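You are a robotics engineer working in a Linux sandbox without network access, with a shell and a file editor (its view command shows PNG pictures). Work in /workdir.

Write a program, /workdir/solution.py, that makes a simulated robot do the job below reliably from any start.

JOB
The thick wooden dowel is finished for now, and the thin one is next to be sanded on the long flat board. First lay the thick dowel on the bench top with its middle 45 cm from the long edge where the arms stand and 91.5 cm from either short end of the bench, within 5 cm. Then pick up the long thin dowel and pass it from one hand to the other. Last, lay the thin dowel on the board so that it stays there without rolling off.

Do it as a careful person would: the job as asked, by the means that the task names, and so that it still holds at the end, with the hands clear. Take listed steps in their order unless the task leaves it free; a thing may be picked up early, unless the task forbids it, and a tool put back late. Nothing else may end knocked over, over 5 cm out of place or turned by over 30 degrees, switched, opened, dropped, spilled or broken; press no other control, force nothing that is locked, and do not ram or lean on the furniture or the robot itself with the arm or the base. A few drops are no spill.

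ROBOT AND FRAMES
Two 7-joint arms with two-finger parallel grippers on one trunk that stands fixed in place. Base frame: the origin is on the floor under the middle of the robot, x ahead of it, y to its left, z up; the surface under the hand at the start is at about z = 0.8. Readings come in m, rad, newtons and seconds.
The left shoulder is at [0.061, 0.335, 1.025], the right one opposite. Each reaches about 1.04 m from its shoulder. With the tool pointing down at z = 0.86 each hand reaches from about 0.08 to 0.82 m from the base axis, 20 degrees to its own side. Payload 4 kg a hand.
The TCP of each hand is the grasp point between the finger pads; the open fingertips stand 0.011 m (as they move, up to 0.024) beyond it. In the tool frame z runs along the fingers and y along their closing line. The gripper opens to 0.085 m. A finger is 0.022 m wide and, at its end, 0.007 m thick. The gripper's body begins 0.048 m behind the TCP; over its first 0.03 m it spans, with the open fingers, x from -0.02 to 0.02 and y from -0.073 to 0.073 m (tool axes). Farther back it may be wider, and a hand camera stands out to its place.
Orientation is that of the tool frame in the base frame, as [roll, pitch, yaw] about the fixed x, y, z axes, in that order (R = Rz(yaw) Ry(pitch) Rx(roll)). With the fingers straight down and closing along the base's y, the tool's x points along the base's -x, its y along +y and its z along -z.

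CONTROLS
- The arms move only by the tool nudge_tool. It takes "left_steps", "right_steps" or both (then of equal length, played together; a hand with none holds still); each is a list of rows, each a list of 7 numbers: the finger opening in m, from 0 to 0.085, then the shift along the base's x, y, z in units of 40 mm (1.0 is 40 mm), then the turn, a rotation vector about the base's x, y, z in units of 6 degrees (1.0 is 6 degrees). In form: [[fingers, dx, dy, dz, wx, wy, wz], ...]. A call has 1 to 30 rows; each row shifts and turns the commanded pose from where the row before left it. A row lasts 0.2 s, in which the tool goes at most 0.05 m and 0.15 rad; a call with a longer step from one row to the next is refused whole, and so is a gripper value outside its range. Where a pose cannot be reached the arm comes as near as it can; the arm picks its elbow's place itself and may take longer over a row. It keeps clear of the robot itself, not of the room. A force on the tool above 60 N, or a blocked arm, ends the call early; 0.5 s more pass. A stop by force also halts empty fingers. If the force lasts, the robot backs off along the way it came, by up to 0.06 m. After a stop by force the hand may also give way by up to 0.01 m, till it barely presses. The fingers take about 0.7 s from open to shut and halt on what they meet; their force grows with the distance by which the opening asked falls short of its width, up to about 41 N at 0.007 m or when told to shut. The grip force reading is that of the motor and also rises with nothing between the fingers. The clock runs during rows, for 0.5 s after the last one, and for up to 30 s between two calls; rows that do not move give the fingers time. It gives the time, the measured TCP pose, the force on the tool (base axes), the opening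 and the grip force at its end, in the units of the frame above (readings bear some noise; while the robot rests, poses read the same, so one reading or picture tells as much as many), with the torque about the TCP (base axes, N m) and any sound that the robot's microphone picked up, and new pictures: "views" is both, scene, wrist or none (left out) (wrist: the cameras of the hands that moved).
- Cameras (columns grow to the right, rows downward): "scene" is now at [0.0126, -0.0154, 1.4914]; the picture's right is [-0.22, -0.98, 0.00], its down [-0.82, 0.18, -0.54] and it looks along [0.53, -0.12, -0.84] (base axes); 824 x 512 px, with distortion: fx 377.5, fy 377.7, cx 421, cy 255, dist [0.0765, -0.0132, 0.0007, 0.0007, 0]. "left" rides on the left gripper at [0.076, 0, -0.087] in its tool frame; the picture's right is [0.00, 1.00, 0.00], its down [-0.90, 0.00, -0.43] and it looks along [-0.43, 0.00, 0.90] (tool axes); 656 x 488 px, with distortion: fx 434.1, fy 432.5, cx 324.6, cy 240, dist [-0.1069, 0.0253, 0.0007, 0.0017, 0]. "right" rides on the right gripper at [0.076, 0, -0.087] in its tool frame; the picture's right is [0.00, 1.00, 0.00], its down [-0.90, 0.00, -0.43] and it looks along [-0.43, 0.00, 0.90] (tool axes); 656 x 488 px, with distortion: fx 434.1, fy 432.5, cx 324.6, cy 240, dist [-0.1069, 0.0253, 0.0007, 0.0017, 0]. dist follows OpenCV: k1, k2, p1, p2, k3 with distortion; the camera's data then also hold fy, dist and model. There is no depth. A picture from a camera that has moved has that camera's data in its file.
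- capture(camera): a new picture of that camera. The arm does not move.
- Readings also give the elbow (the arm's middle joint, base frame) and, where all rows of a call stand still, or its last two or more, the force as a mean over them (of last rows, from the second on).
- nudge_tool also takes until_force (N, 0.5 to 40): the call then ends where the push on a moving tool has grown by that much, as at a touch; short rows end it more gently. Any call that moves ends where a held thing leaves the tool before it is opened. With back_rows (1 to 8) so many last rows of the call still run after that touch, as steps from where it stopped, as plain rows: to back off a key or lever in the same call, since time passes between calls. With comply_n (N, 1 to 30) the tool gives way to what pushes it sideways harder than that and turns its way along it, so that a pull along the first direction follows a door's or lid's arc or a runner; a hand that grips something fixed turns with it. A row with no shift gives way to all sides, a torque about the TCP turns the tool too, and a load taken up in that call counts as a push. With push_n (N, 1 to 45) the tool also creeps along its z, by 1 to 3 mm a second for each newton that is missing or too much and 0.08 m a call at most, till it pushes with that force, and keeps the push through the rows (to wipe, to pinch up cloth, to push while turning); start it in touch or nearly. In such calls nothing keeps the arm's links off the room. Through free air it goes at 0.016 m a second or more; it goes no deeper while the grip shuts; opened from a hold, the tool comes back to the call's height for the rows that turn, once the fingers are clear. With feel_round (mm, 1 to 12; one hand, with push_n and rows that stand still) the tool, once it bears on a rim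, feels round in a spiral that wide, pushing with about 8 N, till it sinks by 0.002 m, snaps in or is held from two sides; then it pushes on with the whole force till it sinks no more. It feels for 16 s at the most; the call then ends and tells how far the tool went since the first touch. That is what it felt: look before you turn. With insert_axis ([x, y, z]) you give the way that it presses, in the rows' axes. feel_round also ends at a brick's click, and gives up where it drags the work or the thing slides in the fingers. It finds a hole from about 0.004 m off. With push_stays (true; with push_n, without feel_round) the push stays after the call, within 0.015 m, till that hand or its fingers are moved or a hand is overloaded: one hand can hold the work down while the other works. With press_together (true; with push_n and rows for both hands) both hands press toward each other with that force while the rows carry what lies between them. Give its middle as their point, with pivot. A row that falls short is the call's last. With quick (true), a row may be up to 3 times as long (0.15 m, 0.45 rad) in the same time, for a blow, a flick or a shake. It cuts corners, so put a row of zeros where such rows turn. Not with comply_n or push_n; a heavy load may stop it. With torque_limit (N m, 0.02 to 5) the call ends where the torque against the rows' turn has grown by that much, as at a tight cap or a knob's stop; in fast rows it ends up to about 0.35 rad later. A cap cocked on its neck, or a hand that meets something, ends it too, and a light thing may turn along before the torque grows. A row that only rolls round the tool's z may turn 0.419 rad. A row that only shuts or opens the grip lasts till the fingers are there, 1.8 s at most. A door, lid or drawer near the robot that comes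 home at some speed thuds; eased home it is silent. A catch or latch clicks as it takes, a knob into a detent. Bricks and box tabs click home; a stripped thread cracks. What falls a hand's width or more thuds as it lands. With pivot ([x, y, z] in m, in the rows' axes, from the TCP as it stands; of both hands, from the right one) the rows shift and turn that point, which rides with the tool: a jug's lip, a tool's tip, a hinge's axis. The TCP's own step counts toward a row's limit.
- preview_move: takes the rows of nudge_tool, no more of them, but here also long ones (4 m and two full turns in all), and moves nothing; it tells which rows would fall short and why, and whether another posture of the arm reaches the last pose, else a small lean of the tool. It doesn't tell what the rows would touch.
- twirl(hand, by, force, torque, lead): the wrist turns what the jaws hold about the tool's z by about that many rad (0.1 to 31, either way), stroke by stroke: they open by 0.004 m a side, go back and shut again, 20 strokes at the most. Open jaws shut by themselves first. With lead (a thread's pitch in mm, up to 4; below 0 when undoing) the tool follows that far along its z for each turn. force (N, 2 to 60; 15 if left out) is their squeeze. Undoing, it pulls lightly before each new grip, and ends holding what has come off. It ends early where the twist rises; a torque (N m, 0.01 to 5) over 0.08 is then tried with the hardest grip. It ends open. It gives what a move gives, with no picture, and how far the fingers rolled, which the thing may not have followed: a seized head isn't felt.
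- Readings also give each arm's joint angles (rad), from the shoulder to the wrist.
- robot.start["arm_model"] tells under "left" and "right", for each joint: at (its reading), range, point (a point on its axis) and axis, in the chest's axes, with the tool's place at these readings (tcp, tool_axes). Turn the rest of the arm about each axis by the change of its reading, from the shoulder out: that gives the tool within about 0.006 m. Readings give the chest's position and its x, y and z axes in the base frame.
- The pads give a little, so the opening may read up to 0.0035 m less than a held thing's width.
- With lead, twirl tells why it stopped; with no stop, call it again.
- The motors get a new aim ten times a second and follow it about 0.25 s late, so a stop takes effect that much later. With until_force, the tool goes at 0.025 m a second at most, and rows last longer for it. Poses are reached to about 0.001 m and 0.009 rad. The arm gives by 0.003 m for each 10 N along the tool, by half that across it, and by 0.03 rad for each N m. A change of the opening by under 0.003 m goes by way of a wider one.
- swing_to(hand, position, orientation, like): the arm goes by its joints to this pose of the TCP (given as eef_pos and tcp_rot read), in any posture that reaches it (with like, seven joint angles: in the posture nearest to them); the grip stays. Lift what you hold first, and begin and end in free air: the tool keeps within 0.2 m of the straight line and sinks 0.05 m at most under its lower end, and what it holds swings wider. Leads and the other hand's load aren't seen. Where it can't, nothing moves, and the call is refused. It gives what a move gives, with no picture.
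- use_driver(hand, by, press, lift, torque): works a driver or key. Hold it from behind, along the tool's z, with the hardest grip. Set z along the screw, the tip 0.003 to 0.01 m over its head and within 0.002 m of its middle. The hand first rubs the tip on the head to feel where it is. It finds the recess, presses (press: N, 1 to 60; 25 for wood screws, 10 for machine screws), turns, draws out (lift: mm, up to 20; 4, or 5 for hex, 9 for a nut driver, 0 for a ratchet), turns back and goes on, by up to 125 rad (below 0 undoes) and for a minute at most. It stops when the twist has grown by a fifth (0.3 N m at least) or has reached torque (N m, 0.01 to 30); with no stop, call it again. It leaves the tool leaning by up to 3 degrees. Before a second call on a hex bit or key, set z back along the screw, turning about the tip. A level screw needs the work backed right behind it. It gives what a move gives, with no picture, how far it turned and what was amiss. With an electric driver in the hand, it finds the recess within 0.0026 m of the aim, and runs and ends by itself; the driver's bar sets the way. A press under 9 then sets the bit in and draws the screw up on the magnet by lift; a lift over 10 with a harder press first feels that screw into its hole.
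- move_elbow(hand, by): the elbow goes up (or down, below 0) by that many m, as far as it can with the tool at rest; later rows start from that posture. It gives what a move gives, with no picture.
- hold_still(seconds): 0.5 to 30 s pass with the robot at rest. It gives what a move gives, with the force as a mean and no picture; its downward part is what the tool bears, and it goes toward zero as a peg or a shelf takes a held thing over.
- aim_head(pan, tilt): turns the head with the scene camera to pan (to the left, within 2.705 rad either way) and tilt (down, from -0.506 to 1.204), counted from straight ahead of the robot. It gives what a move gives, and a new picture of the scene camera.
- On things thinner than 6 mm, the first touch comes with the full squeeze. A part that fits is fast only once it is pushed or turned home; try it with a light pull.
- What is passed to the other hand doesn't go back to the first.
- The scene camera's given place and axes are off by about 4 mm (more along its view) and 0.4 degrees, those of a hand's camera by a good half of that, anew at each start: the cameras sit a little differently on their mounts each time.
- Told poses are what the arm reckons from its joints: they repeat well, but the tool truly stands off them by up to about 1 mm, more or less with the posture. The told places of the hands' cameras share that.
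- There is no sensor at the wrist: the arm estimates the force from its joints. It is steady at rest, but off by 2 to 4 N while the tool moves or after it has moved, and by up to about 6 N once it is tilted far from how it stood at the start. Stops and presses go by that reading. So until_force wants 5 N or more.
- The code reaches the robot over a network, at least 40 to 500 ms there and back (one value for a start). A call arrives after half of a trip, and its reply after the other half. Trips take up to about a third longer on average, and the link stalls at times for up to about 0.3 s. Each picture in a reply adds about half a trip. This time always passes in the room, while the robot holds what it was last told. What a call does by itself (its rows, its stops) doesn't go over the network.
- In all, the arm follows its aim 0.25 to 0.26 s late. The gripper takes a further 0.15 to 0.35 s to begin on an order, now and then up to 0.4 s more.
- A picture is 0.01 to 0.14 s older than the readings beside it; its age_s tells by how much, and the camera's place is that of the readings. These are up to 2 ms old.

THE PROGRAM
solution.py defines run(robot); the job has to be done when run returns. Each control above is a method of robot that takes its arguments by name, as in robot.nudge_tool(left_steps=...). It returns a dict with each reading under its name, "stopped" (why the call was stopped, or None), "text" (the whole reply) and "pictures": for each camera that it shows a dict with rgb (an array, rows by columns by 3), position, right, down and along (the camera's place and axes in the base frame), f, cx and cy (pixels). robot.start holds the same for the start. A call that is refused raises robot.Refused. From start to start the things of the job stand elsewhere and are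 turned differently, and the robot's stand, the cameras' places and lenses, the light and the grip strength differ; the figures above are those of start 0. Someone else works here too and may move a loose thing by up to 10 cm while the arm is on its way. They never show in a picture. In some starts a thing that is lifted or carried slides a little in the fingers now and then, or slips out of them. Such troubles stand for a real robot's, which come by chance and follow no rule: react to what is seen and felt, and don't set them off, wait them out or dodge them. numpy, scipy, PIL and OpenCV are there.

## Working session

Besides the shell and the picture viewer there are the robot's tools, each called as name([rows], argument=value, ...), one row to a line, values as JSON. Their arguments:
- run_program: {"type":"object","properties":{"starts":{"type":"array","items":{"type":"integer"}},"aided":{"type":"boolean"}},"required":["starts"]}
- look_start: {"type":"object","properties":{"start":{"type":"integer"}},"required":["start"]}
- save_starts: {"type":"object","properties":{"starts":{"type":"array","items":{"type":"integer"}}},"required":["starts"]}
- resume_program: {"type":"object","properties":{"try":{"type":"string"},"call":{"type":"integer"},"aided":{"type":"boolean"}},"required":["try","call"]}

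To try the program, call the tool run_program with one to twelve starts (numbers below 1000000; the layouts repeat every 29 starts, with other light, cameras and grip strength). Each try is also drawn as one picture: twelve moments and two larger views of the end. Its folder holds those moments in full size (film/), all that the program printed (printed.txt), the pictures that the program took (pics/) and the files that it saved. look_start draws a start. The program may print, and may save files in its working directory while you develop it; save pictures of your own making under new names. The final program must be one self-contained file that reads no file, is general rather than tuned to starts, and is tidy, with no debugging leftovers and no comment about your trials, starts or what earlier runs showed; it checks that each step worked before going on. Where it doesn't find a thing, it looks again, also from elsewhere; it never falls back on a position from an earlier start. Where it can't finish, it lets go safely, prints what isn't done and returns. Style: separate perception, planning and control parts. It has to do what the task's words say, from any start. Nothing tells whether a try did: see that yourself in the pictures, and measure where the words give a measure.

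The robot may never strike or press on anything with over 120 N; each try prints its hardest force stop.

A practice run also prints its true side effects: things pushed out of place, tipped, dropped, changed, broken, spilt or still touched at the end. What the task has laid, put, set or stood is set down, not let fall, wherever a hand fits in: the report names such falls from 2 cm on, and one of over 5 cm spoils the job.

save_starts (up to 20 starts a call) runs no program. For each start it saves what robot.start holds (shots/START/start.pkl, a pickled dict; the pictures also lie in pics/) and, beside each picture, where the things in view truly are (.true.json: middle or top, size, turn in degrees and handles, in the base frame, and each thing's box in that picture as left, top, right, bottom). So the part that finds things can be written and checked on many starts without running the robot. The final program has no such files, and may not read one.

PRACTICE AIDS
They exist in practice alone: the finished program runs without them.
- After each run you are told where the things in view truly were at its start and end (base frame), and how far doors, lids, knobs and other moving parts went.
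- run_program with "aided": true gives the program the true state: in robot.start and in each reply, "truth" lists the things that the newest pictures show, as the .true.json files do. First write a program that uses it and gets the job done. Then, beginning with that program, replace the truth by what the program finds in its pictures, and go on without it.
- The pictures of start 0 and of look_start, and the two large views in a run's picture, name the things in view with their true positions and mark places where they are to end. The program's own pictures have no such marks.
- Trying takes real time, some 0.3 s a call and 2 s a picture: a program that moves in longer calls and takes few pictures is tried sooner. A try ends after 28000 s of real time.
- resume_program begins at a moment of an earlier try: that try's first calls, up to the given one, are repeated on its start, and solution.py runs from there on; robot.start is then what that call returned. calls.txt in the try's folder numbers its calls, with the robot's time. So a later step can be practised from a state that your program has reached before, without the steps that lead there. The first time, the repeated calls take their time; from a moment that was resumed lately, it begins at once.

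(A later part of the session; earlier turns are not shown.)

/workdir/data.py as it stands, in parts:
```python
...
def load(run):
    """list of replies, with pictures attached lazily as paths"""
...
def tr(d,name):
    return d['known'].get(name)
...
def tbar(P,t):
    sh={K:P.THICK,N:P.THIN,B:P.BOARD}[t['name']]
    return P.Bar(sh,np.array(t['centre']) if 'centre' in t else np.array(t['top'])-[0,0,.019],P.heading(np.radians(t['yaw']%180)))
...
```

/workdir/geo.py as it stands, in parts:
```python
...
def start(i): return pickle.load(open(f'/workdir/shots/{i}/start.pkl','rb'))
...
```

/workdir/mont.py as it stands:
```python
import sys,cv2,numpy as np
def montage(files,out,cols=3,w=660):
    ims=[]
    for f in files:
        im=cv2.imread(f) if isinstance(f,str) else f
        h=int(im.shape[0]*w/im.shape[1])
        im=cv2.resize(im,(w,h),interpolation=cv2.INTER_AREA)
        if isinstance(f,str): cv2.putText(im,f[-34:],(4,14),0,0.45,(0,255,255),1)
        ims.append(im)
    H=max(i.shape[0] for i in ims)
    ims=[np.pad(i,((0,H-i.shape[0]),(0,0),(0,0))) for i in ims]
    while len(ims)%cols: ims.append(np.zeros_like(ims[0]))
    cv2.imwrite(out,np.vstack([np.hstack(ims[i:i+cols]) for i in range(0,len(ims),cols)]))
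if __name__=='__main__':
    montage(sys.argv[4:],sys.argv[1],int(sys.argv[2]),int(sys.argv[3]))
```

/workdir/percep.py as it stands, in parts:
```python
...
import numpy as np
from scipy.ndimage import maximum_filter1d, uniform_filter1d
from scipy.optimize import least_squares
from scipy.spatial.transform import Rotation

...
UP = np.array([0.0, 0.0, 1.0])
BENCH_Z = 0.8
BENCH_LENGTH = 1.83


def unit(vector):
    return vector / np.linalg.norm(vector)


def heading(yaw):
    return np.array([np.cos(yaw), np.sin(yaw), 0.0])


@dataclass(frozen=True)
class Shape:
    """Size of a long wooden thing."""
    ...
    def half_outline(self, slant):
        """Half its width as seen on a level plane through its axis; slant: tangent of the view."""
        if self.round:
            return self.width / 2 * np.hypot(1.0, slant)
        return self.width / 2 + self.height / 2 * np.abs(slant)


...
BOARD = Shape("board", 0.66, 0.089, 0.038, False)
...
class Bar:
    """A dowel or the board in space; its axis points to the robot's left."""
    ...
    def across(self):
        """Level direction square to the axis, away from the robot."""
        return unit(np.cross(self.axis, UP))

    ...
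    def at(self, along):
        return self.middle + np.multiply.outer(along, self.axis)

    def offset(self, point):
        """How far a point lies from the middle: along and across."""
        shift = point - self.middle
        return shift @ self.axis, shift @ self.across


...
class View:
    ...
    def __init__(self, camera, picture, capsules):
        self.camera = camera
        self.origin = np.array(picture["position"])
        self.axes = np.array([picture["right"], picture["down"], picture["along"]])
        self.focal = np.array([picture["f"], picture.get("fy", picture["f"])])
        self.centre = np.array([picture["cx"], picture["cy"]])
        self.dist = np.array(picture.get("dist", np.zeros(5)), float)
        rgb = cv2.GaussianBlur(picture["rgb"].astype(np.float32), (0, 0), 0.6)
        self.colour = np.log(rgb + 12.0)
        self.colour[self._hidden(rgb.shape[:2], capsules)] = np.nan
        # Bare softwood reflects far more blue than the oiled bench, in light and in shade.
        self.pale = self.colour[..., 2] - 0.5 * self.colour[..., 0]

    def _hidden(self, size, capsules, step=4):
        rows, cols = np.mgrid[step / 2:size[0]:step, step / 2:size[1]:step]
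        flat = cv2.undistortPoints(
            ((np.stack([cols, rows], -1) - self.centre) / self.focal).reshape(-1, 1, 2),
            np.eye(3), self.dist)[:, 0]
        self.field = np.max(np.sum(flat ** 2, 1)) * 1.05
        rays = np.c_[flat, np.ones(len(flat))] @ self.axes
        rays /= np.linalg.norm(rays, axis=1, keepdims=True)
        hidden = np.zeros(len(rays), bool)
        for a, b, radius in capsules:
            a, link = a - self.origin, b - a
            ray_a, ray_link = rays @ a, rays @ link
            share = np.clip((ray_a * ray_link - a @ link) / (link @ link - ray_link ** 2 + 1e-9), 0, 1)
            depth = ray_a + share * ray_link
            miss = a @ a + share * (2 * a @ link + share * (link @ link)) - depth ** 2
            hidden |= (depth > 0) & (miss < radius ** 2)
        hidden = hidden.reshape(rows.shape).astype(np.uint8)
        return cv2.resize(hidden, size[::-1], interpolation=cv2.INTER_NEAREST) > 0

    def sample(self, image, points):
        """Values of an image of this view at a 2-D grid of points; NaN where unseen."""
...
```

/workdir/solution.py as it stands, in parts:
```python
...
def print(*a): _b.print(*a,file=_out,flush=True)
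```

View /workdir/v/a.png

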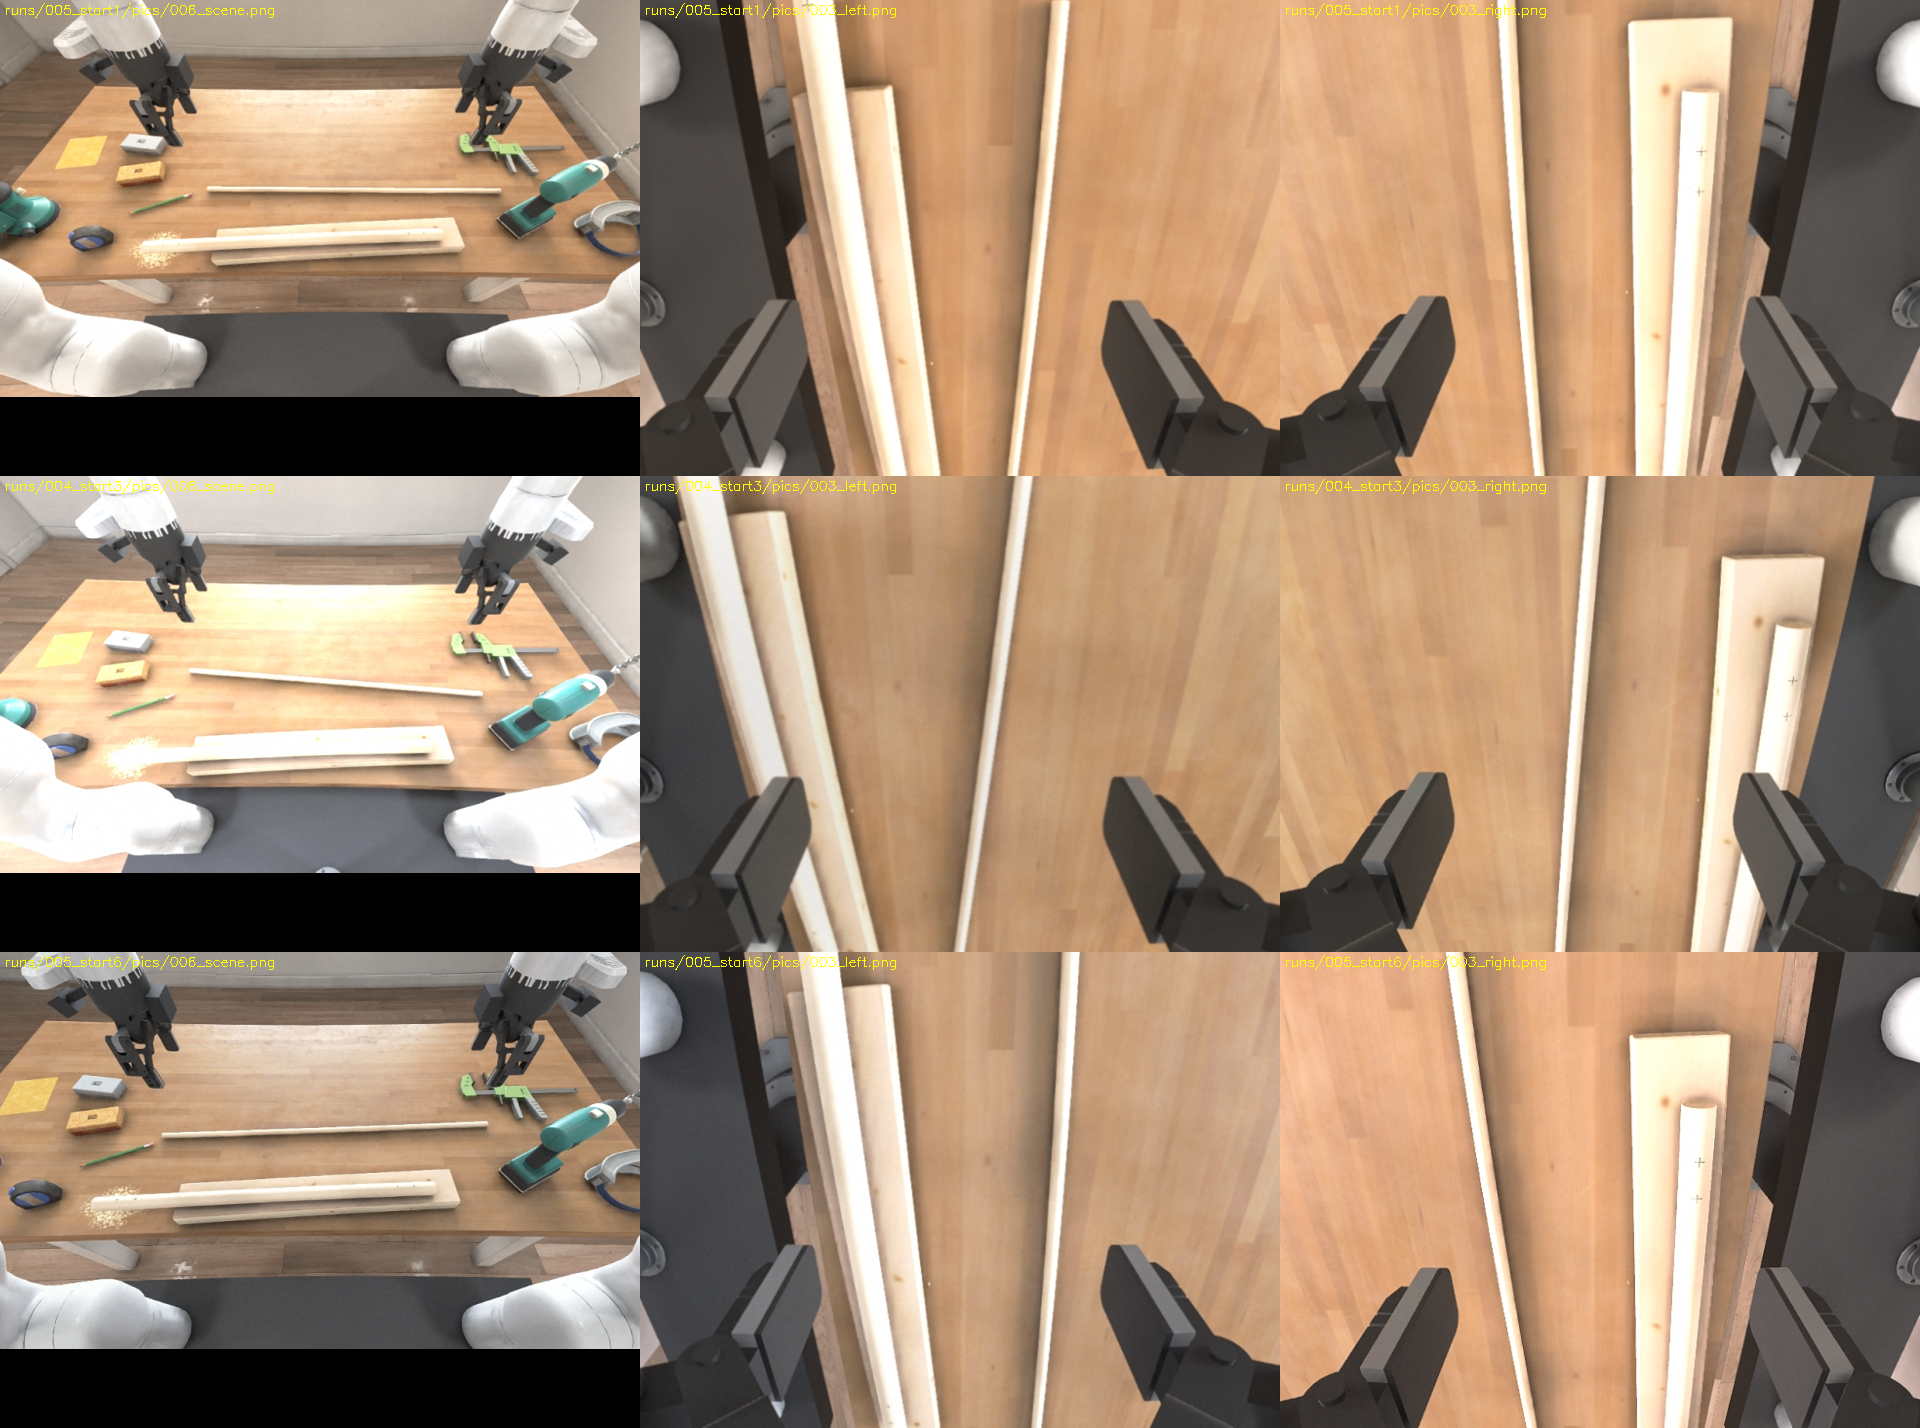

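```bash
cd /workdir && python - <<'E'
import pickle,numpy as np
for s in range(29):
    d=pickle.load(open(f'shots/{s}/start.pkl','rb'))
    print(s,np.round(d['left_eef_pos'],2),np.round(d['right_eef_pos'],2),np.round(d['left_joint angles'],1),np.round(d['right_joint angles'],1),round(d['left_elbow'][2],2),round(d['right_elbow'][2],2))
m=d['arm_model']['left'];print({k:np.round(v,3).tolist() for k,v in m.items()})
m=d['arm_model']['right'];print({k:np.round(v,3).tolist() for k,v in m.items()})
E
```

```text
0 [0.43 0.15 1.07] [ 0.46 -0.28  1.03] [ 0.1  0.3 -0.4  1.5  0.1  1.4  2.6] [-0.7  0.7 -1.5  1.6  0.7  1.5  2.4] 1.43 1.36
1 [0.5  0.21 1.05] [ 0.43 -0.15  1.09] [-0.2  0.5 -0.8  1.4  0.3  1.4  2.6] [-0.1  0.3 -0.7  1.4  0.2  1.5  2.5] 1.4 1.43
2 [0.52 0.17 1.02] [ 0.46 -0.29  1.06] [ 0.1  0.5 -0.5  1.3  0.2  1.4  2.6] [-0.7  0.6 -1.4  1.5  0.6  1.5  2.4] 1.4 1.38
3 [0.48 0.26 1.  ] [ 0.44 -0.13  1.05] [-0.6  0.7 -1.4  1.6  0.7  1.4  2.3] [ 0.   0.4 -0.7  1.5  0.2  1.4  2.5] 1.35 1.42
4 [0.44 0.14 1.07] [ 0.48 -0.26  1.01] [ 0.2  0.3 -0.4  1.4  0.1  1.4  2.5] [-0.6  0.6 -1.2  1.6  0.6  1.4  2.4] 1.43 1.38
5 [0.49 0.22 1.  ] [ 0.49 -0.23  1.02] [-0.2  0.4 -0.6  1.5  0.3  1.3  2.7] [-0.4  0.6 -1.1  1.5  0.5  1.4  2.5] 1.41 1.38
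6 [0.46 0.29 1.1 ] [ 0.52 -0.16  1.01] [-0.7  0.4 -1.2  1.4  0.4  1.5  2.7] [-0.   0.6 -0.7  1.4  0.4  1.4  2.5] 1.41 1.38
7 [0.53 0.35 1.01] [ 0.51 -0.17  1.  ] [ 0.6  0.5  1.   1.5 -0.4  1.4 -2.7] [-0.1  0.6 -0.8  1.4  0.4  1.3  2.5] 1.39 1.38
8 [0.53 0.12 1.01] [ 0.4  -0.22  1.1 ] [ 0.1  0.6 -0.6  1.3  0.3  1.4  2.5] [-0.7  0.3 -1.3  1.5  0.3  1.5  2.5] 1.38 1.43
9 [0.52 0.26 1.01] [ 0.44 -0.14  1.08] [-0.5  0.7 -1.3  1.4  0.7  1.5  2.4] [ 0.1  0.3 -0.6  1.4  0.2  1.5  2.5] 1.34 1.42
10 [0.44 0.13 1.09] [ 0.5  -0.22  1.06] [ 0.1  0.3 -0.6  1.4  0.2  1.5  2.5] [-0.3  0.5 -0.9  1.4  0.4  1.5  2.6] 1.42 1.4
11 [0.41 0.21 1.08] [ 0.5  -0.21  1.  ] [-0.1  0.2 -0.5  1.6  0.1  1.4  2.7] [-0.3  0.6 -1.   1.5  0.5  1.3  2.5] 1.44 1.38
12 [0.53 0.12 1.03] [ 0.52 -0.35  1.01] [ 0.1  0.6 -0.6  1.2  0.3  1.4  2.5] [-0.7  0.7 -1.2  1.5  0.6  1.4  2.6] 1.38 1.35
13 [0.45 0.07 1.08] [ 0.47 -0.28  1.02] [ 0.4  0.4 -0.3  1.3  0.1  1.5  2.4] [-0.7  0.7 -1.5  1.6  0.7  1.5  2.3] 1.41 1.35
14 [0.43 0.16 1.08] [ 0.51 -0.19  1.  ] [-0.   0.3 -0.6  1.5  0.2  1.4  2.5] [-0.2  0.6 -0.9  1.4  0.4  1.3  2.5] 1.43 1.39
15 [0.53 0.37 1.03] [ 0.45 -0.1   1.1 ] [ 0.3  0.4  0.6  1.4 -0.2  1.4 -2.8] [ 0.3  0.4 -0.4  1.3  0.2  1.5  2.5] 1.4 1.42
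16 [0.51 0.2  1.  ] [ 0.42 -0.19  1.07] [-0.2  0.5 -0.7  1.5  0.4  1.3  2.5] [-0.3  0.3 -0.9  1.6  0.2  1.4  2.6] 1.39 1.43
17 [0.48 0.25 1.07] [ 0.48 -0.26  1.05] [-0.1  0.3 -0.4  1.4  0.1  1.4  2.9] [-0.6  0.6 -1.3  1.5  0.6  1.5  2.4] 1.43 1.38
18 [0.44 0.13 1.08] [ 0.52 -0.34  1.02] [-0.   0.4 -0.8  1.4  0.3  1.5  2.4] [-0.7  0.7 -1.2  1.4  0.6  1.5  2.6] 1.42 1.35
19 [0.5  0.21 1.01] [ 0.51 -0.18  1.01] [-0.2  0.5 -0.7  1.5  0.3  1.3  2.6] [-0.2  0.6 -0.8  1.4  0.4  1.3  2.5] 1.4 1.38
20 [0.5  0.2  1.05] [ 0.43 -0.16  1.06] [-0.1  0.4 -0.5  1.4  0.2  1.4  2.7] [-0.1  0.3 -0.8  1.5  0.2  1.4  2.5] 1.41 1.43
21 [0.42 0.18 1.06] [ 0.45 -0.11  1.08] [-0.1  0.3 -0.7  1.5  0.2  1.4  2.6] [ 0.2  0.4 -0.5  1.3  0.2  1.5  2.5] 1.43 1.42
22 [0.43 0.16 1.1 ] [ 0.43 -0.17  1.08] [-0.   0.3 -0.6  1.4  0.1  1.5  2.6] [-0.2  0.3 -0.8  1.5  0.2  1.4  2.5] 1.43 1.43
23 [0.42 0.19 1.07] [ 0.43 -0.15  1.08] [-0.2  0.2 -0.7  1.6  0.2  1.4  2.6] [-0.1  0.3 -0.7  1.4  0.2  1.5  2.5] 1.43 1.43
24 [0.44 0.13 1.06] [ 0.44 -0.31  1.07] [ 0.1  0.3 -0.5  1.5  0.2  1.4  2.5] [-0.9  0.6 -1.6  1.6  0.6  1.6  2.5] 1.42 1.37
25 [0.53 0.14 1.01] [ 0.47 -0.27  1.08] [ 0.   0.6 -0.7  1.3  0.4  1.4  2.5] [-0.6  0.5 -1.3  1.4  0.5  1.6  2.5] 1.38 1.39
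26 [0.45 0.08 1.04] [ 0.52 -0.34  0.99] [ 0.3  0.4 -0.3  1.4  0.1  1.4  2.5] [-0.7  0.7 -1.2  1.5  0.6  1.4  2.6] 1.41 1.35
27 [0.52 0.16 1.  ] [ 0.53 -0.34  1.  ] [-0.1  0.6 -0.7  1.4  0.4  1.3  2.5] [-0.7  0.7 -1.2  1.5  0.6  1.4  2.6] 1.38 1.35
28 [0.45 0.11 1.06] [ 0.49 -0.23  1.01] [ 0.2  0.4 -0.5  1.4  0.2  1.4  2.5] [-0.4  0.6 -1.1  1.5  0.5  1.4  2.4] 1.42 1.38Traceback (most recent call last):
  File "<stdin>", line 5, in <module>
    return _wrapfunc(a, 'round', decimals=decimals, out=out)
    return _wrapit(obj, method, *args, **kwds)
    result = getattr(arr, method)(*args, **kwds)
numpy._core._exceptions._UFuncOutputCastingError: Cannot cast ufunc 'multiply' output from dtype('float64') to dtype('bool') with casting rule 'same_kind'
```

```bash
cd /workdir && python - <<'E'
import pickle,numpy as np
from data import *
d=pickle.load(open('shots/0/start.pkl','rb'))
print(d['arm_model']['left']['range'])
L=load('runs/005_start13')
for t in L[4]['truth']:
    if t['name'] in (K,N,B,'bench top'): print(t)
print([t['name'] for t in L[4]['truth']])
for x in L: print(x['n'],x['call'],x['tag'],x['cams'],end=' | ')
E
cat runs/005_start13/trace.txt | head -20
```

```text
[[-3.05433, 3.05433], [-2.19911, 2.19911], [-3.05433, 3.05433], [0.03491, 2.53073], [-3.05433, 3.05433], [-2.04204, 2.04204], [-3.05433, 3.05433]]
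{'name': 'thick four-spot dowel', 'centre': [0.266, 0.028, 0.854], 'size': [0.762, 0.032, 0.032], 'yaw': 92.0, 'tilt': 0, 'foot_top_z': [0.838, 0.87]}
{'name': 'bench top', 'top': [0.49, -0.005, 0.8], 'size': [1.76, 0.52], 'yaw': 90.0}
{'name': 'thin dowel', 'centre': [0.495, -0.237, 0.808], 'size': [0.914, 0.016, 0.016], 'yaw': -89.0, 'tilt': 0, 'foot_top_z': [0.8, 0.816]}
{'name': 'backer board top', 'top': [0.281, -0.082, 0.838], 'size': [0.66, 0.088], 'yaw': 93.0}
['thick four-spot dowel', 'bench top', 'thin dowel', 'backer board top', 'drill speed switch', 'pencil', 'cordless drill', 'backer board', 'coarse sanding block']
0 start  ['scene', 'right', 'left'] | 1 nudge_tool survey [] | 2 nudge_tool survey ['right', 'left'] | 3 aim_head survey ['scene'] | 4 aim_head survey ['scene'] | 5 aim_head survey ['scene'] | 6 nudge_tool hover thick four-spot dowel ['scene', 'left'] | 7 nudge_tool down thick four-spot dowel ['scene', 'left'] | 8 nudge_tool down thick four-spot dowel [] | 9 nudge_tool lift thick four-spot dowel ['scene', 'left'] | 10 nudge_tool carry thick four-spot dowel ['scene', 'left'] | 11 nudge_tool low thick four-spot dowel ['scene', 'left'] | 12 nudge_tool low thick four-spot dowel [] | 13 nudge_tool low thick four-spot dowel [] | 14 nudge_tool low thick four-spot dowel [] | 15 nudge_tool laid thick four-spot dowel ['scene', 'left'] | 16 nudge_tool survey2 ['scene', 'left'] | 17 capture survey2 ['right'] | 18 nudge_tool hover thin dowel ['scene', 'right'] | 19 nudge_tool down thin dowel ['scene', 'right'] | 20 nudge_tool down thin dowel [] | 21 nudge_tool lift thin dowel ['scene', 'right'] | 22 nudge_tool meet ['scene', 'right', 'left'] | 23 nudge_tool take ['scene', 'left'] | 24 nudge_tool take [] | 25 nudge_tool take [] | 26 nudge_tool given [] | 27 nudge_tool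 given ['scene', 'right'] | 28 capture given ['left'] | 29 nudge_tool carry thin dowel ['scene', 'left'] | 30 nudge_tool low thin dowel ['scene', 'left'] | 31 nudge_tool low thin dowel [] | 32 nudge_tool low thin dowel [] | 33 nudge_tool low thin dowel [] | 34 nudge_tool laid thin dowel ['scene', 'left'] | 35 nudge_tool final ['scene', 'left'] | 36 capture final ['right'] | 37 hold_still final [] | 10.8 left [0.4201, 0.27, 1.1499] [-3.141, 0.004, 1.569] F [-0.1, 0.5, -0.3] M [-0.18, -0.15, -0.04] w 0.0851 0.1 q [0.464, 0.119, 0.358, 1.405, -0.044, 1.625, -1.681] None
10.8 right [0.42, -0.27, 1.1499] [3.138, 0.003, -1.571] F [-2.3, 0.1, -0.4] M [-0.07, -0.46, -0.06] w 0.0851 0.1 q [-0.248, 0.152, -0.492, 1.381, 0.068, 1.63, -1.806] None
20.7 left [0.2657, 0.0273, 0.9755] [-3.141, -0.009, 1.601] F [-0.6, -1.5, 0.6] M [0.2, -0.19, 0.03] w 0.0851 0.0 q [1.028, 0.22, 0.066, 1.85, -0.01, 1.08, -2.559] None
   >> hover thick four-spot dowel [0.266 0.028 0.854] 92 0 in hand [-0.0004  0.0004  0.1215] w 0.0851 None []
24.1 left [0.2661, 0.0284, 0.8656] [-3.14, 0.0, 1.609] F [-0.9, -0.2, 0.7] M [-0.07, -0.14, 0.0] w 0.0851 0.0 q [1.012, 0.391, 0.061, 2.042, -0.038, 0.712, -2.538] None
   >> down thick four-spot dowel [0.266 0.028 0.854] 92 0 in hand [-0.0004 -0.0001  0.0116] w 0.0851 None []
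26.7 left [0.2662, 0.0283, 0.866] [-3.14, 0.002, 1.609] F [-1.1, -0.4, 0.2] M [-0.01, -0.19, 0.0] w 0.0315 32.0 q [1.012, 0.389, 0.061, 2.042, -0.038, 0.712, -2.538] None
   >> closed thick four-spot dowel [0.266 0.028 0.854] 92 0 in hand [-0.0003 -0.0002  0.012 ] w 0.0315 None []
28.6 left [0.2656, 0.028, 0.906] [-3.14, 0.002, 1.611] F [-1.0, 2.4, -5.4] M [-0.35, -0.18, -0.03] w 0.0315 31.4 q [1.021, 0.314, 0.068, 1.986, -0.031, 0.841, -2.546] None
   >> lifted thick four-spot dowel [0.266 0.028 0.894] 92 0 in hand [0.     0.0004 0.012 ] w 0.0315 None []
34.4 left [0.6508, -0.0045, 0.9056] [3.138, 0.006, 1.578] F [-2.8, 0.2, -3.5] M [0.0, -0.49, 0.09] w 0.0315 31.6 q [0.546, 1.042, 0.131, 0.599, -0.115, 1.501, -2.049] None
   >> carried thick four-spot dowel [ 0.651 -0.004  0.893] 91 0 in hand [0.0006 0.0002 0.0126] w 0.0315 None []
37.0 left [0.6503, -0.0056, 0.8393] [3.14, -0.004, 1.569] F [-0.7, -0.5, -3.6] M [0.02, -0.11, 0.29] w 0.0315 31.6 q [0.557, 1.086, 0.133, 0.716, -0.117, 1.344, -2.039] None
   >> low thick four-spot dowel [ 0.65  -0.005  0.827] 90 0 in hand [ 0.0006 -0.0003  0.0123] w 0.0315 None []
41.0 left [0.6506, -0.0058, 0.8281] [-3.142, 0.0, 1.561] F [-1.5, -0.8, -2.7] M [-0.16, -0.15, 0.18] w 0.0315 31.7 q [0.555, 1.098, 0.129, 0.726, -0.119, 1.323, -2.026] stopped in row 12 (left hand): the force on the tool changed by as much as was asked; the commanded pose now lies on the row's line, as far along as the tool got
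   >> touch thick four-spot dowel [ 0.651 -0.006  0.816] 90 0 in hand [-0.0002  0.0004  0.0121] w 0.0315 stopped in row 12 (left hand): the force on the tool changed by as much as was asked; the commanded pose now lies on the row's line, as far along as the tool got []
43.1 left [0.6499, -0.0049, 0.8282] [-3.142, -0.002, 1.561] F [-1.1, -0.3, -1.2] M [-0.16, -0.19, 0.14] w 0.038 0.1 q [0.555, 1.094, 0.129, 0.735, -0.119, 1.318, -2.026] None
   >> loose thick four-spot dowel [ 0.65  -0.005  0.816] 90 0 in hand [-0.0001  0.0001  0.0122] w 0.038 None []
45.2 left [0.6499, -0.0049, 0.8283] [-3.142, 0.0, 1.561] F [-1.1, 0.0, -1.2] M [-0.19, -0.19, 0.14] w 0.0568 0.0 q [0.555, 1.094, 0.129, 0.735, -0.119, 1.318, -2.026] None
   >> open thick four-spot dowel [ 0.65  -0.005  0.816] 90 0 in hand [-0.0001  0.0001  0.0123] w 0.0568 None []
```

```bash
cd /workdir && cp p_find.py p_find_v1.py && cat > p_find.py <<'E'


def level_grid(origin, axis, along, across):
    """Points of a plane through origin: rows along axis, columns level and square to it."""
    return origin + along[:, None, None] * axis + across[None, :, None] * square_to(axis)


def steps(reach, step):
    return np.arange(-round(reach / step), round(reach / step) + 1) * step


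def rise(view, values, origin, step):
    """Height of the step in values at each column, whatever the picture's sharpness there."""
    pixel = np.linalg.norm(origin - view.origin) / view.focal[0]
    sigma = max(0.0015, pixel) / step
    slope = gaussian_filter1d(values, sigma, axis=1, order=1, truncate=2.5)
    return slope * np.sqrt(2 * np.pi) * np.hypot(sigma, 1.2 * pixel / step)


def outline(view, shape, origin, axis, along, across):
    """Per grid point, 0 to 1: how clearly a pale bar's two edges flank it (NaN: unseen)."""
    step = across[1] - across[0]
    pale = view.sample(view.pale, level_grid(origin, axis, along, across))
    slope = rise(view, pale, origin, step)
    sideways, sight = square_to(axis), origin - view.origin
    slant = (sight @ sideways + across) / -(sight @ np.cross(sideways, axis))
    half, columns = shape.half_outline(slant) / step, np.arange(len(across))
    seen = np.isfinite(slope)
    slope = np.nan_to_num(slope)
    strength = np.inf
    for side in (-1, 1):
        fall = -side * slope
        crest = np.where(fall >= maximum_filter1d(fall, 3, axis=1), fall, 0.0)
        edge = np.clip(np.round(columns + side * half), 0, len(across) - 1).astype(int)
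        tolerance = 2 * round((0.002 if shape.round else 0.003) / step) + 1
        found = np.where(seen, maximum_filter1d(crest, tolerance, axis=1), np.nan)
        strength = np.minimum(strength, found[:, edge])
    return np.clip(strength / EDGE_CONTRAST, 0, 1), pale, slope, half


def sheared(image, lean):
    """The image with a line of that lean (columns per row) set upright about the middle row."""
    shear = np.float32([[1, lean, -lean * (image.shape[0] - 1) / 2], [0, 1, 0]])
    return cv2.warpAffine(image.astype(np.float32), shear, image.shape[::-1],
                          flags=cv2.INTER_LINEAR | cv2.WARP_INVERSE_MAP)


def search_bar(views, shape, origin, axis, reach):
    """Roughly the best bar in a plane through origin, within 16 degrees of axis."""
    along, across = steps(reach + shape.length / 2, 0.006), steps(reach + 0.18, 0.002)
    evidence = 0.0
    for view in views:
        strength = outline(view, shape, origin, axis, along, across)[0]
        slack = 2 * round(view.error(origin) / 0.002) + 1
        votes = maximum_filter1d(np.nan_to_num(strength), slack, axis=1) - 0.35
        evidence = evidence + np.where(np.isfinite(strength), votes, 0.0)
    best, sideways = (-np.inf, None), square_to(axis)
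    for lean in steps(0.288, 0.008):
        rows = round(shape.length / np.hypot(1, lean) / 0.006)
        score = cv2.blur(sheared(evidence, lean * 3), (3, rows), borderType=cv2.BORDER_CONSTANT)
        row, column = np.unravel_index(np.argmax(score), score.shape)
        if score[row, column] > best[0]:
            middle = origin + along[row] * axis + (across[column] + lean * along[row]) * sideways
            best = (score[row, column], Bar(shape, middle, unit(axis + lean * sideways)))
    return best[1]


@dataclass(frozen=True)
class Trace:
    """What one view shows of a bar."""
    view: View
    points: np.ndarray  # two points on the sight lines to its axis; none if it does not show
    presence: np.ndarray  # along it: 1 seen, 0 hidden, -1 surely not there

    @property
    def sight_plane(self):
        return unit(np.cross(*(self.points - self.view.origin)))


def trace_bar(view, guess, along):
    """Follows a bar in one view, near where it is expected."""
    slack = 0.004 + 2 * view.error(guess.middle)
    across = steps(guess.shape.width + slack + 0.035, 0.001)
    strength, pale, slope, half = outline(view, guess.shape, guess.middle, guess.axis, along, across)
    inside = np.abs(along) < guess.shape.length / 2
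    seen = np.isfinite(strength[:, len(across) // 2]) & inside
    if seen.sum() < 10:
        return Trace(view, np.empty((0, 3)), np.zeros(len(along)))
    votes = np.nan_to_num(strength) ** 2 * inside[:, None]
    leans = steps(0.03, 0.002)
    score = np.array([uniform_filter1d(sheared(votes, lean * ROW / 0.001).sum(0), 5) for lean in leans])
    score[np.abs(across + leans[:, None] * along[seen].mean()) > slack] = 0
    turn, column = np.unravel_index(np.argmax(score), score.shape)
    rows = np.arange(len(along))
    columns = np.round(column + leans[turn] * along / 0.001).astype(int)
    strength, pale = strength[rows, columns], pale[rows, columns]
    clear = (strength > 0.6) & inside
    if clear.sum() < 10:
        return Trace(view, np.empty((0, 3)), np.where(np.isfinite(strength), -0.2, 0.0))
    duller = np.clip((np.median(pale[clear]) - pale) / EDGE_CONTRAST, 0.3, 1)
    presence = np.nan_to_num(np.where(strength > 0.45, (strength - 0.45) / 0.55,
                                      (strength - 0.45) / 0.45 * duller))
    centres = 0.0
    for side in (-1, 1):
        window = np.round(columns + side * half[columns]).astype(int)[clear, None] + np.arange(-3, 4)
        weight = np.maximum(-side * slope[rows[clear, None], window], 1e-6) ** 4
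        centres = centres + np.sum(across[window] * weight, 1) / weight.sum(1) / 2
    spots = along[clear].mean() + along[clear].std() * np.array([-1, 1])
    offsets = np.polyval(np.polyfit(along[clear], centres, 1), spots)
    return Trace(view, guess.at(spots) + offsets[:, None] * guess.across, presence)


def middle_along(traces, shape, along):
    """Where along the line the bar's length fits best, and how much of it is then borne out."""
    presence = sum(trace.presence * trace.view.weight for trace in traces)
    score = uniform_filter1d(presence, round(shape.length / ROW), mode="constant")
    score[np.abs(along) > along[-1] - shape.length / 2] = -np.inf
    middle = np.mean(along[score > score.max() - 0.002])
    inside = presence[np.abs(along - middle) < shape.length / 2]
    return middle, np.mean(inside > 0.25) - 2 * np.mean(inside < -0.25)


def resting(bar, board):
    """The bar at the height where the bench, the board or both bear it."""
    half = bar.shape.length / 2
    level = Bar(bar.shape, bar.middle * [1, 1, 0], heading(bar.yaw))
    along, height, slope = steps(half, 0.004), BENCH_Z, 0.0
    if board is not None:
        lengthwise, sideways = board.offset(level.at(along))
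        over = along[(np.abs(lengthwise) < BOARD.length / 2) & (np.abs(sideways) < BOARD.width / 2)]
        if len(over) and over[0] <= 0 <= over[-1]:
            height += BOARD.height
        elif len(over):
            edge = over[np.argmin(np.abs(over))]
            slope = np.sign(edge) * BOARD.height / (half + abs(edge))
            height += abs(slope) * half
    return Bar(bar.shape, level.middle + (height + bar.shape.height / 2) * UP, unit(level.axis + slope * UP))


def fit_bar(views, guess, board):
    """Refines a resting bar from all views: (share of it borne out, bar)."""
    along = steps(guess.shape.length / 2 + 0.2, ROW)
    bar = resting(guess, board)
    for _ in range(3):
        traces = [trace_bar(view, bar, along) for view in views]
        spots = [(*bar.offset(point), 1 / trace.view.error(point))
                 for trace in traces for point in trace.points]
        if not spots:
            return 0.0, bar
        lengthwise, sideways, weight = np.array(spots).T
        lean, shift = np.polyfit(lengthwise, sideways, 1, w=weight)
        middle, share = middle_along(traces, bar.shape, along)
        bar = resting(Bar(bar.shape, bar.at(middle) + (shift + lean * middle) * bar.across,
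                          unit(bar.axis + lean * bar.across)), board)
    return share, bar


def find_bar(views, shape, board, near=None):
    """The bar as it rests, sought near an earlier place, then all over the bench; or None."""
    searches = [[(near.middle, near.yaw, 0.15)]] if near else []
    searches += [[(WORK_CENTRE, np.radians(degrees), 0.4) for degrees in turns]
                 for turns in ([90], [60, 120, 30, 150, 0])]
    heights = [BENCH_Z] + ([BENCH_Z + BOARD.height] if board else [])
    for search in searches:
        fits = [fit_bar(views, search_bar(views, shape, np.r_[place[:2], z + shape.height / 2],
                                          heading(yaw), reach), board)
                for place, yaw, reach in search for z in heights]
        share, bar = max(fits, key=lambda fit: fit[0])
        if share > MIN_SHARE:
            return bar
    return None
E
python - <<'E'
s=open('/workdir/p_head.py').read()
s=s.replace("from scipy.ndimage import maximum_filter1d, uniform_filter1d\nfrom scipy.optimize import least_squares\n","from scipy.ndimage import gaussian_filter1d, maximum_filter1d, uniform_filter1d\n")
s=s.replace('''BENCH_LENGTH = 1.83
''','''BENCH_LENGTH = 1.83
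WORK_CENTRE = np.array([0.55, 0.0, BENCH_Z])
EDGE_CONTRAST = 0.16
ROW = 0.004
MIN_SHARE = 0.3
''')
s=s.replace('''@dataclass(frozen=True)
class Shape:''','''def square_to(axis):
    """Level direction square to an axis; away from the robot if the axis points to its left."""
    return unit(np.cross(axis, UP))


@dataclass(frozen=True)
class Shape:''')
s=s.replace('''        """Level direction square to the axis, away from the robot."""
        return unit(np.cross(self.axis, UP))''','''        return square_to(self.axis)''')
open('/workdir/p_head.py','w').write(s)
s=open('/workdir/p_view.py').read()
s=s.replace('''        self.camera = camera
''','''        self.camera = camera
        self.weight = 0.5 if camera == "scene" else 1.0
''')
s=s.replace('''    def _hidden(''','''    def error(self, point):
        """How far off the camera's mount may make a point seem, in metres."""
        return (0.002 + 0.004 * np.linalg.norm(point - self.origin)) * (2 if self.camera == "scene" else 1)

    def _hidden(''')
open('/workdir/p_view.py','w').write(s)
E
cat p_head.py p_view.py p_find.py > percep.py
cat > ev2.py <<'E'
import percep as P, numpy as np, glob, time,sys
from data import *
def err(b,t):
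    if b is None: return 'NONE'.ljust(28)
    a,c=t.offset(b.middle); return f'al{a*1000:5.0f} ac{c*1000:5.1f} z{(b.middle[2]-t.middle[2])*1000:3.0f} y{np.degrees(b.yaw-t.yaw):4.1f}'
for run in sorted(glob.glob('runs/00[45]_*')):
    if run.endswith('t7'): continue
    L=load(run)
    for tag in('survey','survey2','final'):
        ds=[d for d in L if d['tag']==tag and d['cams']]
        V={}
        for d in ds:
            for c in d['cams']: V[c]=(d,c)
        V=[view(P,L,*a) for a in V.values()]
        out=''; board=None; t0=time.time()
        for n in (B,K,N):
            t=tbar(P,tr(ds[-1],n))
            b=P.find_bar(V,t.shape,board)
            sh=P.fit_bar(V,b,board)[0] if b else 0
            if n==B: board=b
            out+=f'| {sh:.2f} {err(b,t)} '
        print(run[14:].ljust(2),tag[-2:],out,f'{time.time()-t0:.1f}')
E
python ev2.py
```

```text
0  ey | 1.00 al   -0 ac  0.7 z  0 y 0.2 | 0.94 al    0 ac  2.3 z  0 y 0.4 | 1.00 al    3 ac  2.3 z  0 y-0.2  2.4
0  y2 | 1.00 al   -0 ac  1.1 z  0 y 0.2 | 0.98 al   -2 ac  2.9 z  0 y-0.0 | 0.99 al    5 ac  2.4 z  0 y-0.2  1.8
0  al | 1.00 al   -0 ac  1.0 z  0 y 0.2 | 0.98 al   -2 ac  3.3 z  0 y-0.1 | 0.93 al   -5 ac  2.9 z  0 y 0.3  1.7
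3  ey | 1.00 al    2 ac -0.9 z  0 y 0.5 | 0.60 al    2 ac  0.2 z  0 y 0.7 | 0.99 al   -1 ac  0.8 z  0 y 0.1  1.6
3  y2 | 1.00 al    2 ac -1.0 z  0 y 0.7 | 0.96 al   -6 ac  0.8 z  0 y 0.3 | 1.00 al   -1 ac  0.7 z  0 y 0.2  2.0
3  al | 1.00 al    2 ac -1.6 z  0 y 0.9 | 0.91 al   -0 ac  0.6 z  0 y 0.3 | 0.65 al  -10 ac -0.0 z  0 y 0.7  1.9
1  ey | 1.00 al    0 ac -2.1 z  0 y 0.3 | 0.92 al    4 ac -0.9 z  0 y 0.5 | 1.00 al    6 ac  0.0 z  0 y 0.3  1.9
1  y2 | 1.00 al    0 ac -2.0 z  0 y 0.3 | 0.99 al    1 ac  0.5 z  0 y-0.6 | 1.00 al    8 ac  0.0 z  0 y 0.3  1.7
1  al | 1.00 al    0 ac -1.8 z  0 y 0.3 | 0.98 al    2 ac  1.0 z  0 y-0.7 | 0.93 al   -5 ac -0.3 z  0 y-0.1  1.8
12 ey | 1.00 al   -0 ac -0.9 z  0 y 0.4 | 0.93 al    2 ac -0.3 z  0 y 0.5 | 0.99 al    7 ac  3.2 z  0 y 0.5  2.0
12 y2 | 1.00 al   -0 ac -0.9 z  0 y 0.5 | 0.99 al    2 ac  4.2 z  0 y 0.4 | 0.99 al    7 ac  3.2 z  0 y 0.5  2.3
12 al | 1.00 al    2 ac -1.2 z  0 y 0.5 | 0.93 al    2 ac  3.9 z  0 y 0.4 | 0.94 al    1 ac  0.2 z  0 y 0.2  2.3
13 ey | 0.99 al    4 ac -2.2 z  0 y 0.3 | 0.95 al    1 ac -0.7 z  0 y 0.5 | 0.99 al    5 ac  0.6 z  0 y-0.3  2.3
13 y2 | 0.99 al    4 ac -2.2 z  0 y 0.4 | 0.98 al    3 ac  1.1 z  0 y-0.5 | 0.97 al    3 ac  0.5 z  0 y-0.3  2.3
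13 al | 0.99 al    2 ac -1.8 z  0 y 0.6 | 0.98 al    3 ac  1.5 z  0 y-0.7 | 0.97 al    1 ac  0.5 z  0 y 0.1  2.3
2  ey | 1.00 al    4 ac -0.9 z  0 y-0.2 | 0.90 al   -2 ac  0.6 z  0 y-0.1 | 0.99 al    5 ac -0.1 z  0 y-0.2  2.4
2  y2 | 0.99 al   -4 ac -1.4 z  0 y-0.4 | 0.90 al    1 ac  0.2 z  0 y-0.1 | 0.99 al    5 ac -0.2 z  0 y-0.2  2.3
2  al | 1.00 al    4 ac -0.9 z  0 y-0.5 | 0.98 al    2 ac  0.7 z  0 y-0.0 | 0.98 al   -2 ac  1.5 z  0 y-0.2  2.3
25 ey | 1.00 al    8 ac  0.7 z  0 y 0.2 | 0.95 al   -0 ac  2.0 z  0 y 0.4 | 0.99 al    3 ac  2.4 z  0 y 0.1  2.3
25 y2 | 0.99 al   -2 ac  0.6 z  0 y 0.2 | 0.98 al    0 ac  1.6 z  0 y 0.6 | 0.99 al    3 ac  2.2 z  0 y 0.1  2.2
25 al | 1.00 al   20 ac  0.7 z  0 y 0.1 | 0.98 al    2 ac  2.3 z  0 y 0.5 | 0.97 al   -9 ac  2.3 z  0 y-0.1  1.7
26 ey | 1.00 al   12 ac -0.4 z  0 y 0.2 | 0.95 al    2 ac  1.0 z  0 y 0.5 | 0.98 al    4 ac  2.3 z  0 y-0.6  2.3
26 y2 | 0.99 al    6 ac -0.2 z  0 y 0.2 | 0.98 al    2 ac  3.5 z  0 y-1.1 | 0.98 al    6 ac  2.2 z  0 y-0.7  1.7
26 al | 1.00 al   22 ac -0.3 z  0 y 0.2 | 0.98 al    6 ac  3.8 z  0 y-1.2 | 0.96 al   -4 ac  1.2 z  0 y 0.3  1.8
4  ey | 1.00 al    0 ac -0.2 z  0 y 0.3 | 0.93 al    4 ac  1.3 z  0 y 0.4 | 0.99 al   11 ac  2.4 z  0 y-0.5  2.1
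4  y2 | 1.00 al    0 ac -0.4 z  0 y 0.3 | 0.99 al    1 ac  2.8 z  0 y 0.2 | 0.99 al   11 ac  2.3 z  0 y-0.5  2.0
4  al | 1.00 al    0 ac -0.4 z  0 y 0.3 | 1.00 al    3 ac  3.3 z  0 y 0.1 | 0.94 al    1 ac  1.7 z  0 y 0.3  2.1
5  ey | 1.00 al    2 ac -0.2 z  0 y 0.3 | 0.94 al   -0 ac  1.4 z  0 y 0.5 | 0.96 al    8 ac  2.4 z  0 y 0.5  1.6
5  y2 | 1.00 al    2 ac  0.0 z  0 y 0.3 | 1.00 al    1 ac  3.1 z  0 y 0.5 | 0.96 al    8 ac  2.4 z  0 y 0.5  1.6
5  al | 1.00 al    4 ac  0.1 z  0 y 0.4 | 1.00 al    1 ac  3.1 z  0 y 0.4 | 0.95 al   -6 ac  1.8 z  0 y 0.1  1.6
6  ey | 0.98 al    4 ac -4.7 z  0 y 0.0 | 0.93 al    8 ac -2.6 z  0 y 0.0 | 0.99 al    9 ac -3.1 z  0 y 0.2  1.6
6  y2 | 1.00 al    2 ac -3.6 z  0 y 0.1 | 0.99 al    5 ac -3.1 z  0 y 0.2 | 0.99 al    4 ac -2.1 z  0 y 0.3  1.9
6  al | 1.00 al    2 ac -4.5 z  0 y 0.0 | 0.98 al    7 ac -4.2 z  0 y 0.3 | 0.93 al    4 ac -3.1 z  0 y-0.5  1.7
8  ey | 1.00 al   12 ac -2.0 z  0 y 0.2 | 0.96 al    0 ac -0.6 z  0 y 0.6 | 0.98 al   -0 ac  1.1 z  0 y-0.3  1.7
8  y2 | 1.00 al   16 ac -2.1 z  0 y 0.2 | 0.97 al   -1 ac  2.3 z  0 y 0.4 | 0.98 al    1 ac  1.0 z  0 y-0.3  1.7
8  al | 1.00 al   22 ac -2.0 z  0 y 0.3 | 0.97 al   -1 ac  2.3 z  0 y 0.4 | 0.96 al   -4 ac -0.1 z  0 y 0.4  1.9
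9  ey | 1.00 al   -2 ac -2.9 z  0 y 0.1 | 0.93 al    4 ac -1.5 z  0 y 0.4 | 0.99 al   10 ac  0.6 z  0 y-0.6  2.3
9  y2 | 1.00 al   -2 ac -3.2 z  0 y 0.2 | 0.99 al    1 ac  0.1 z  0 y 0.3 | 0.98 al   11 ac -0.0 z  0 y-0.5  2.1
9  al | 1.00 al   -2 ac -3.2 z  0 y 0.2 | 0.99 al    1 ac  0.4 z  0 y 0.2 | 0.93 al    2 ac -1.6 z  0 y 0.3  1.8
```

```bash
cd /workdir && cat > rect.py <<'E'
import percep as P, numpy as np, sys,cv2
from data import *
from mont import montage
ims=[]
for run in sys.argv[1:]:
    L=load(run); ds=[d for d in L if d['tag']=='survey' and d['cams']]
    V=[view(P,L,d,c) for d in ds for c in d['cams']]
    al=P.steps(1.15,.004)[::-1]; ac=np.arange(.95,-0.05,-.004)
    g=P.level_grid(np.array([0,0,.8]),P.heading(np.pi/2),al,ac)
    sc=[v for v in V if v.camera=='scene']; wr=[v for v in V if v.camera!='scene']
    for vs in (sc[:1],sc[1:2],wr):
        im=np.nanmean([np.exp(v.sample(v.colour,g))-12 for v in vs],0)
        ims.append(np.nan_to_num(im).clip(0,255).astype(np.uint8).transpose(1,0,2)[...,::-1].copy())
montage(ims,'v/a.png',3,576)
E
python rect.py runs/004_start3 runs/005_start1 runs/005_start6 runs/005_start8 runs/005_start12 2>/dev/null
```

```text
(no output)
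```

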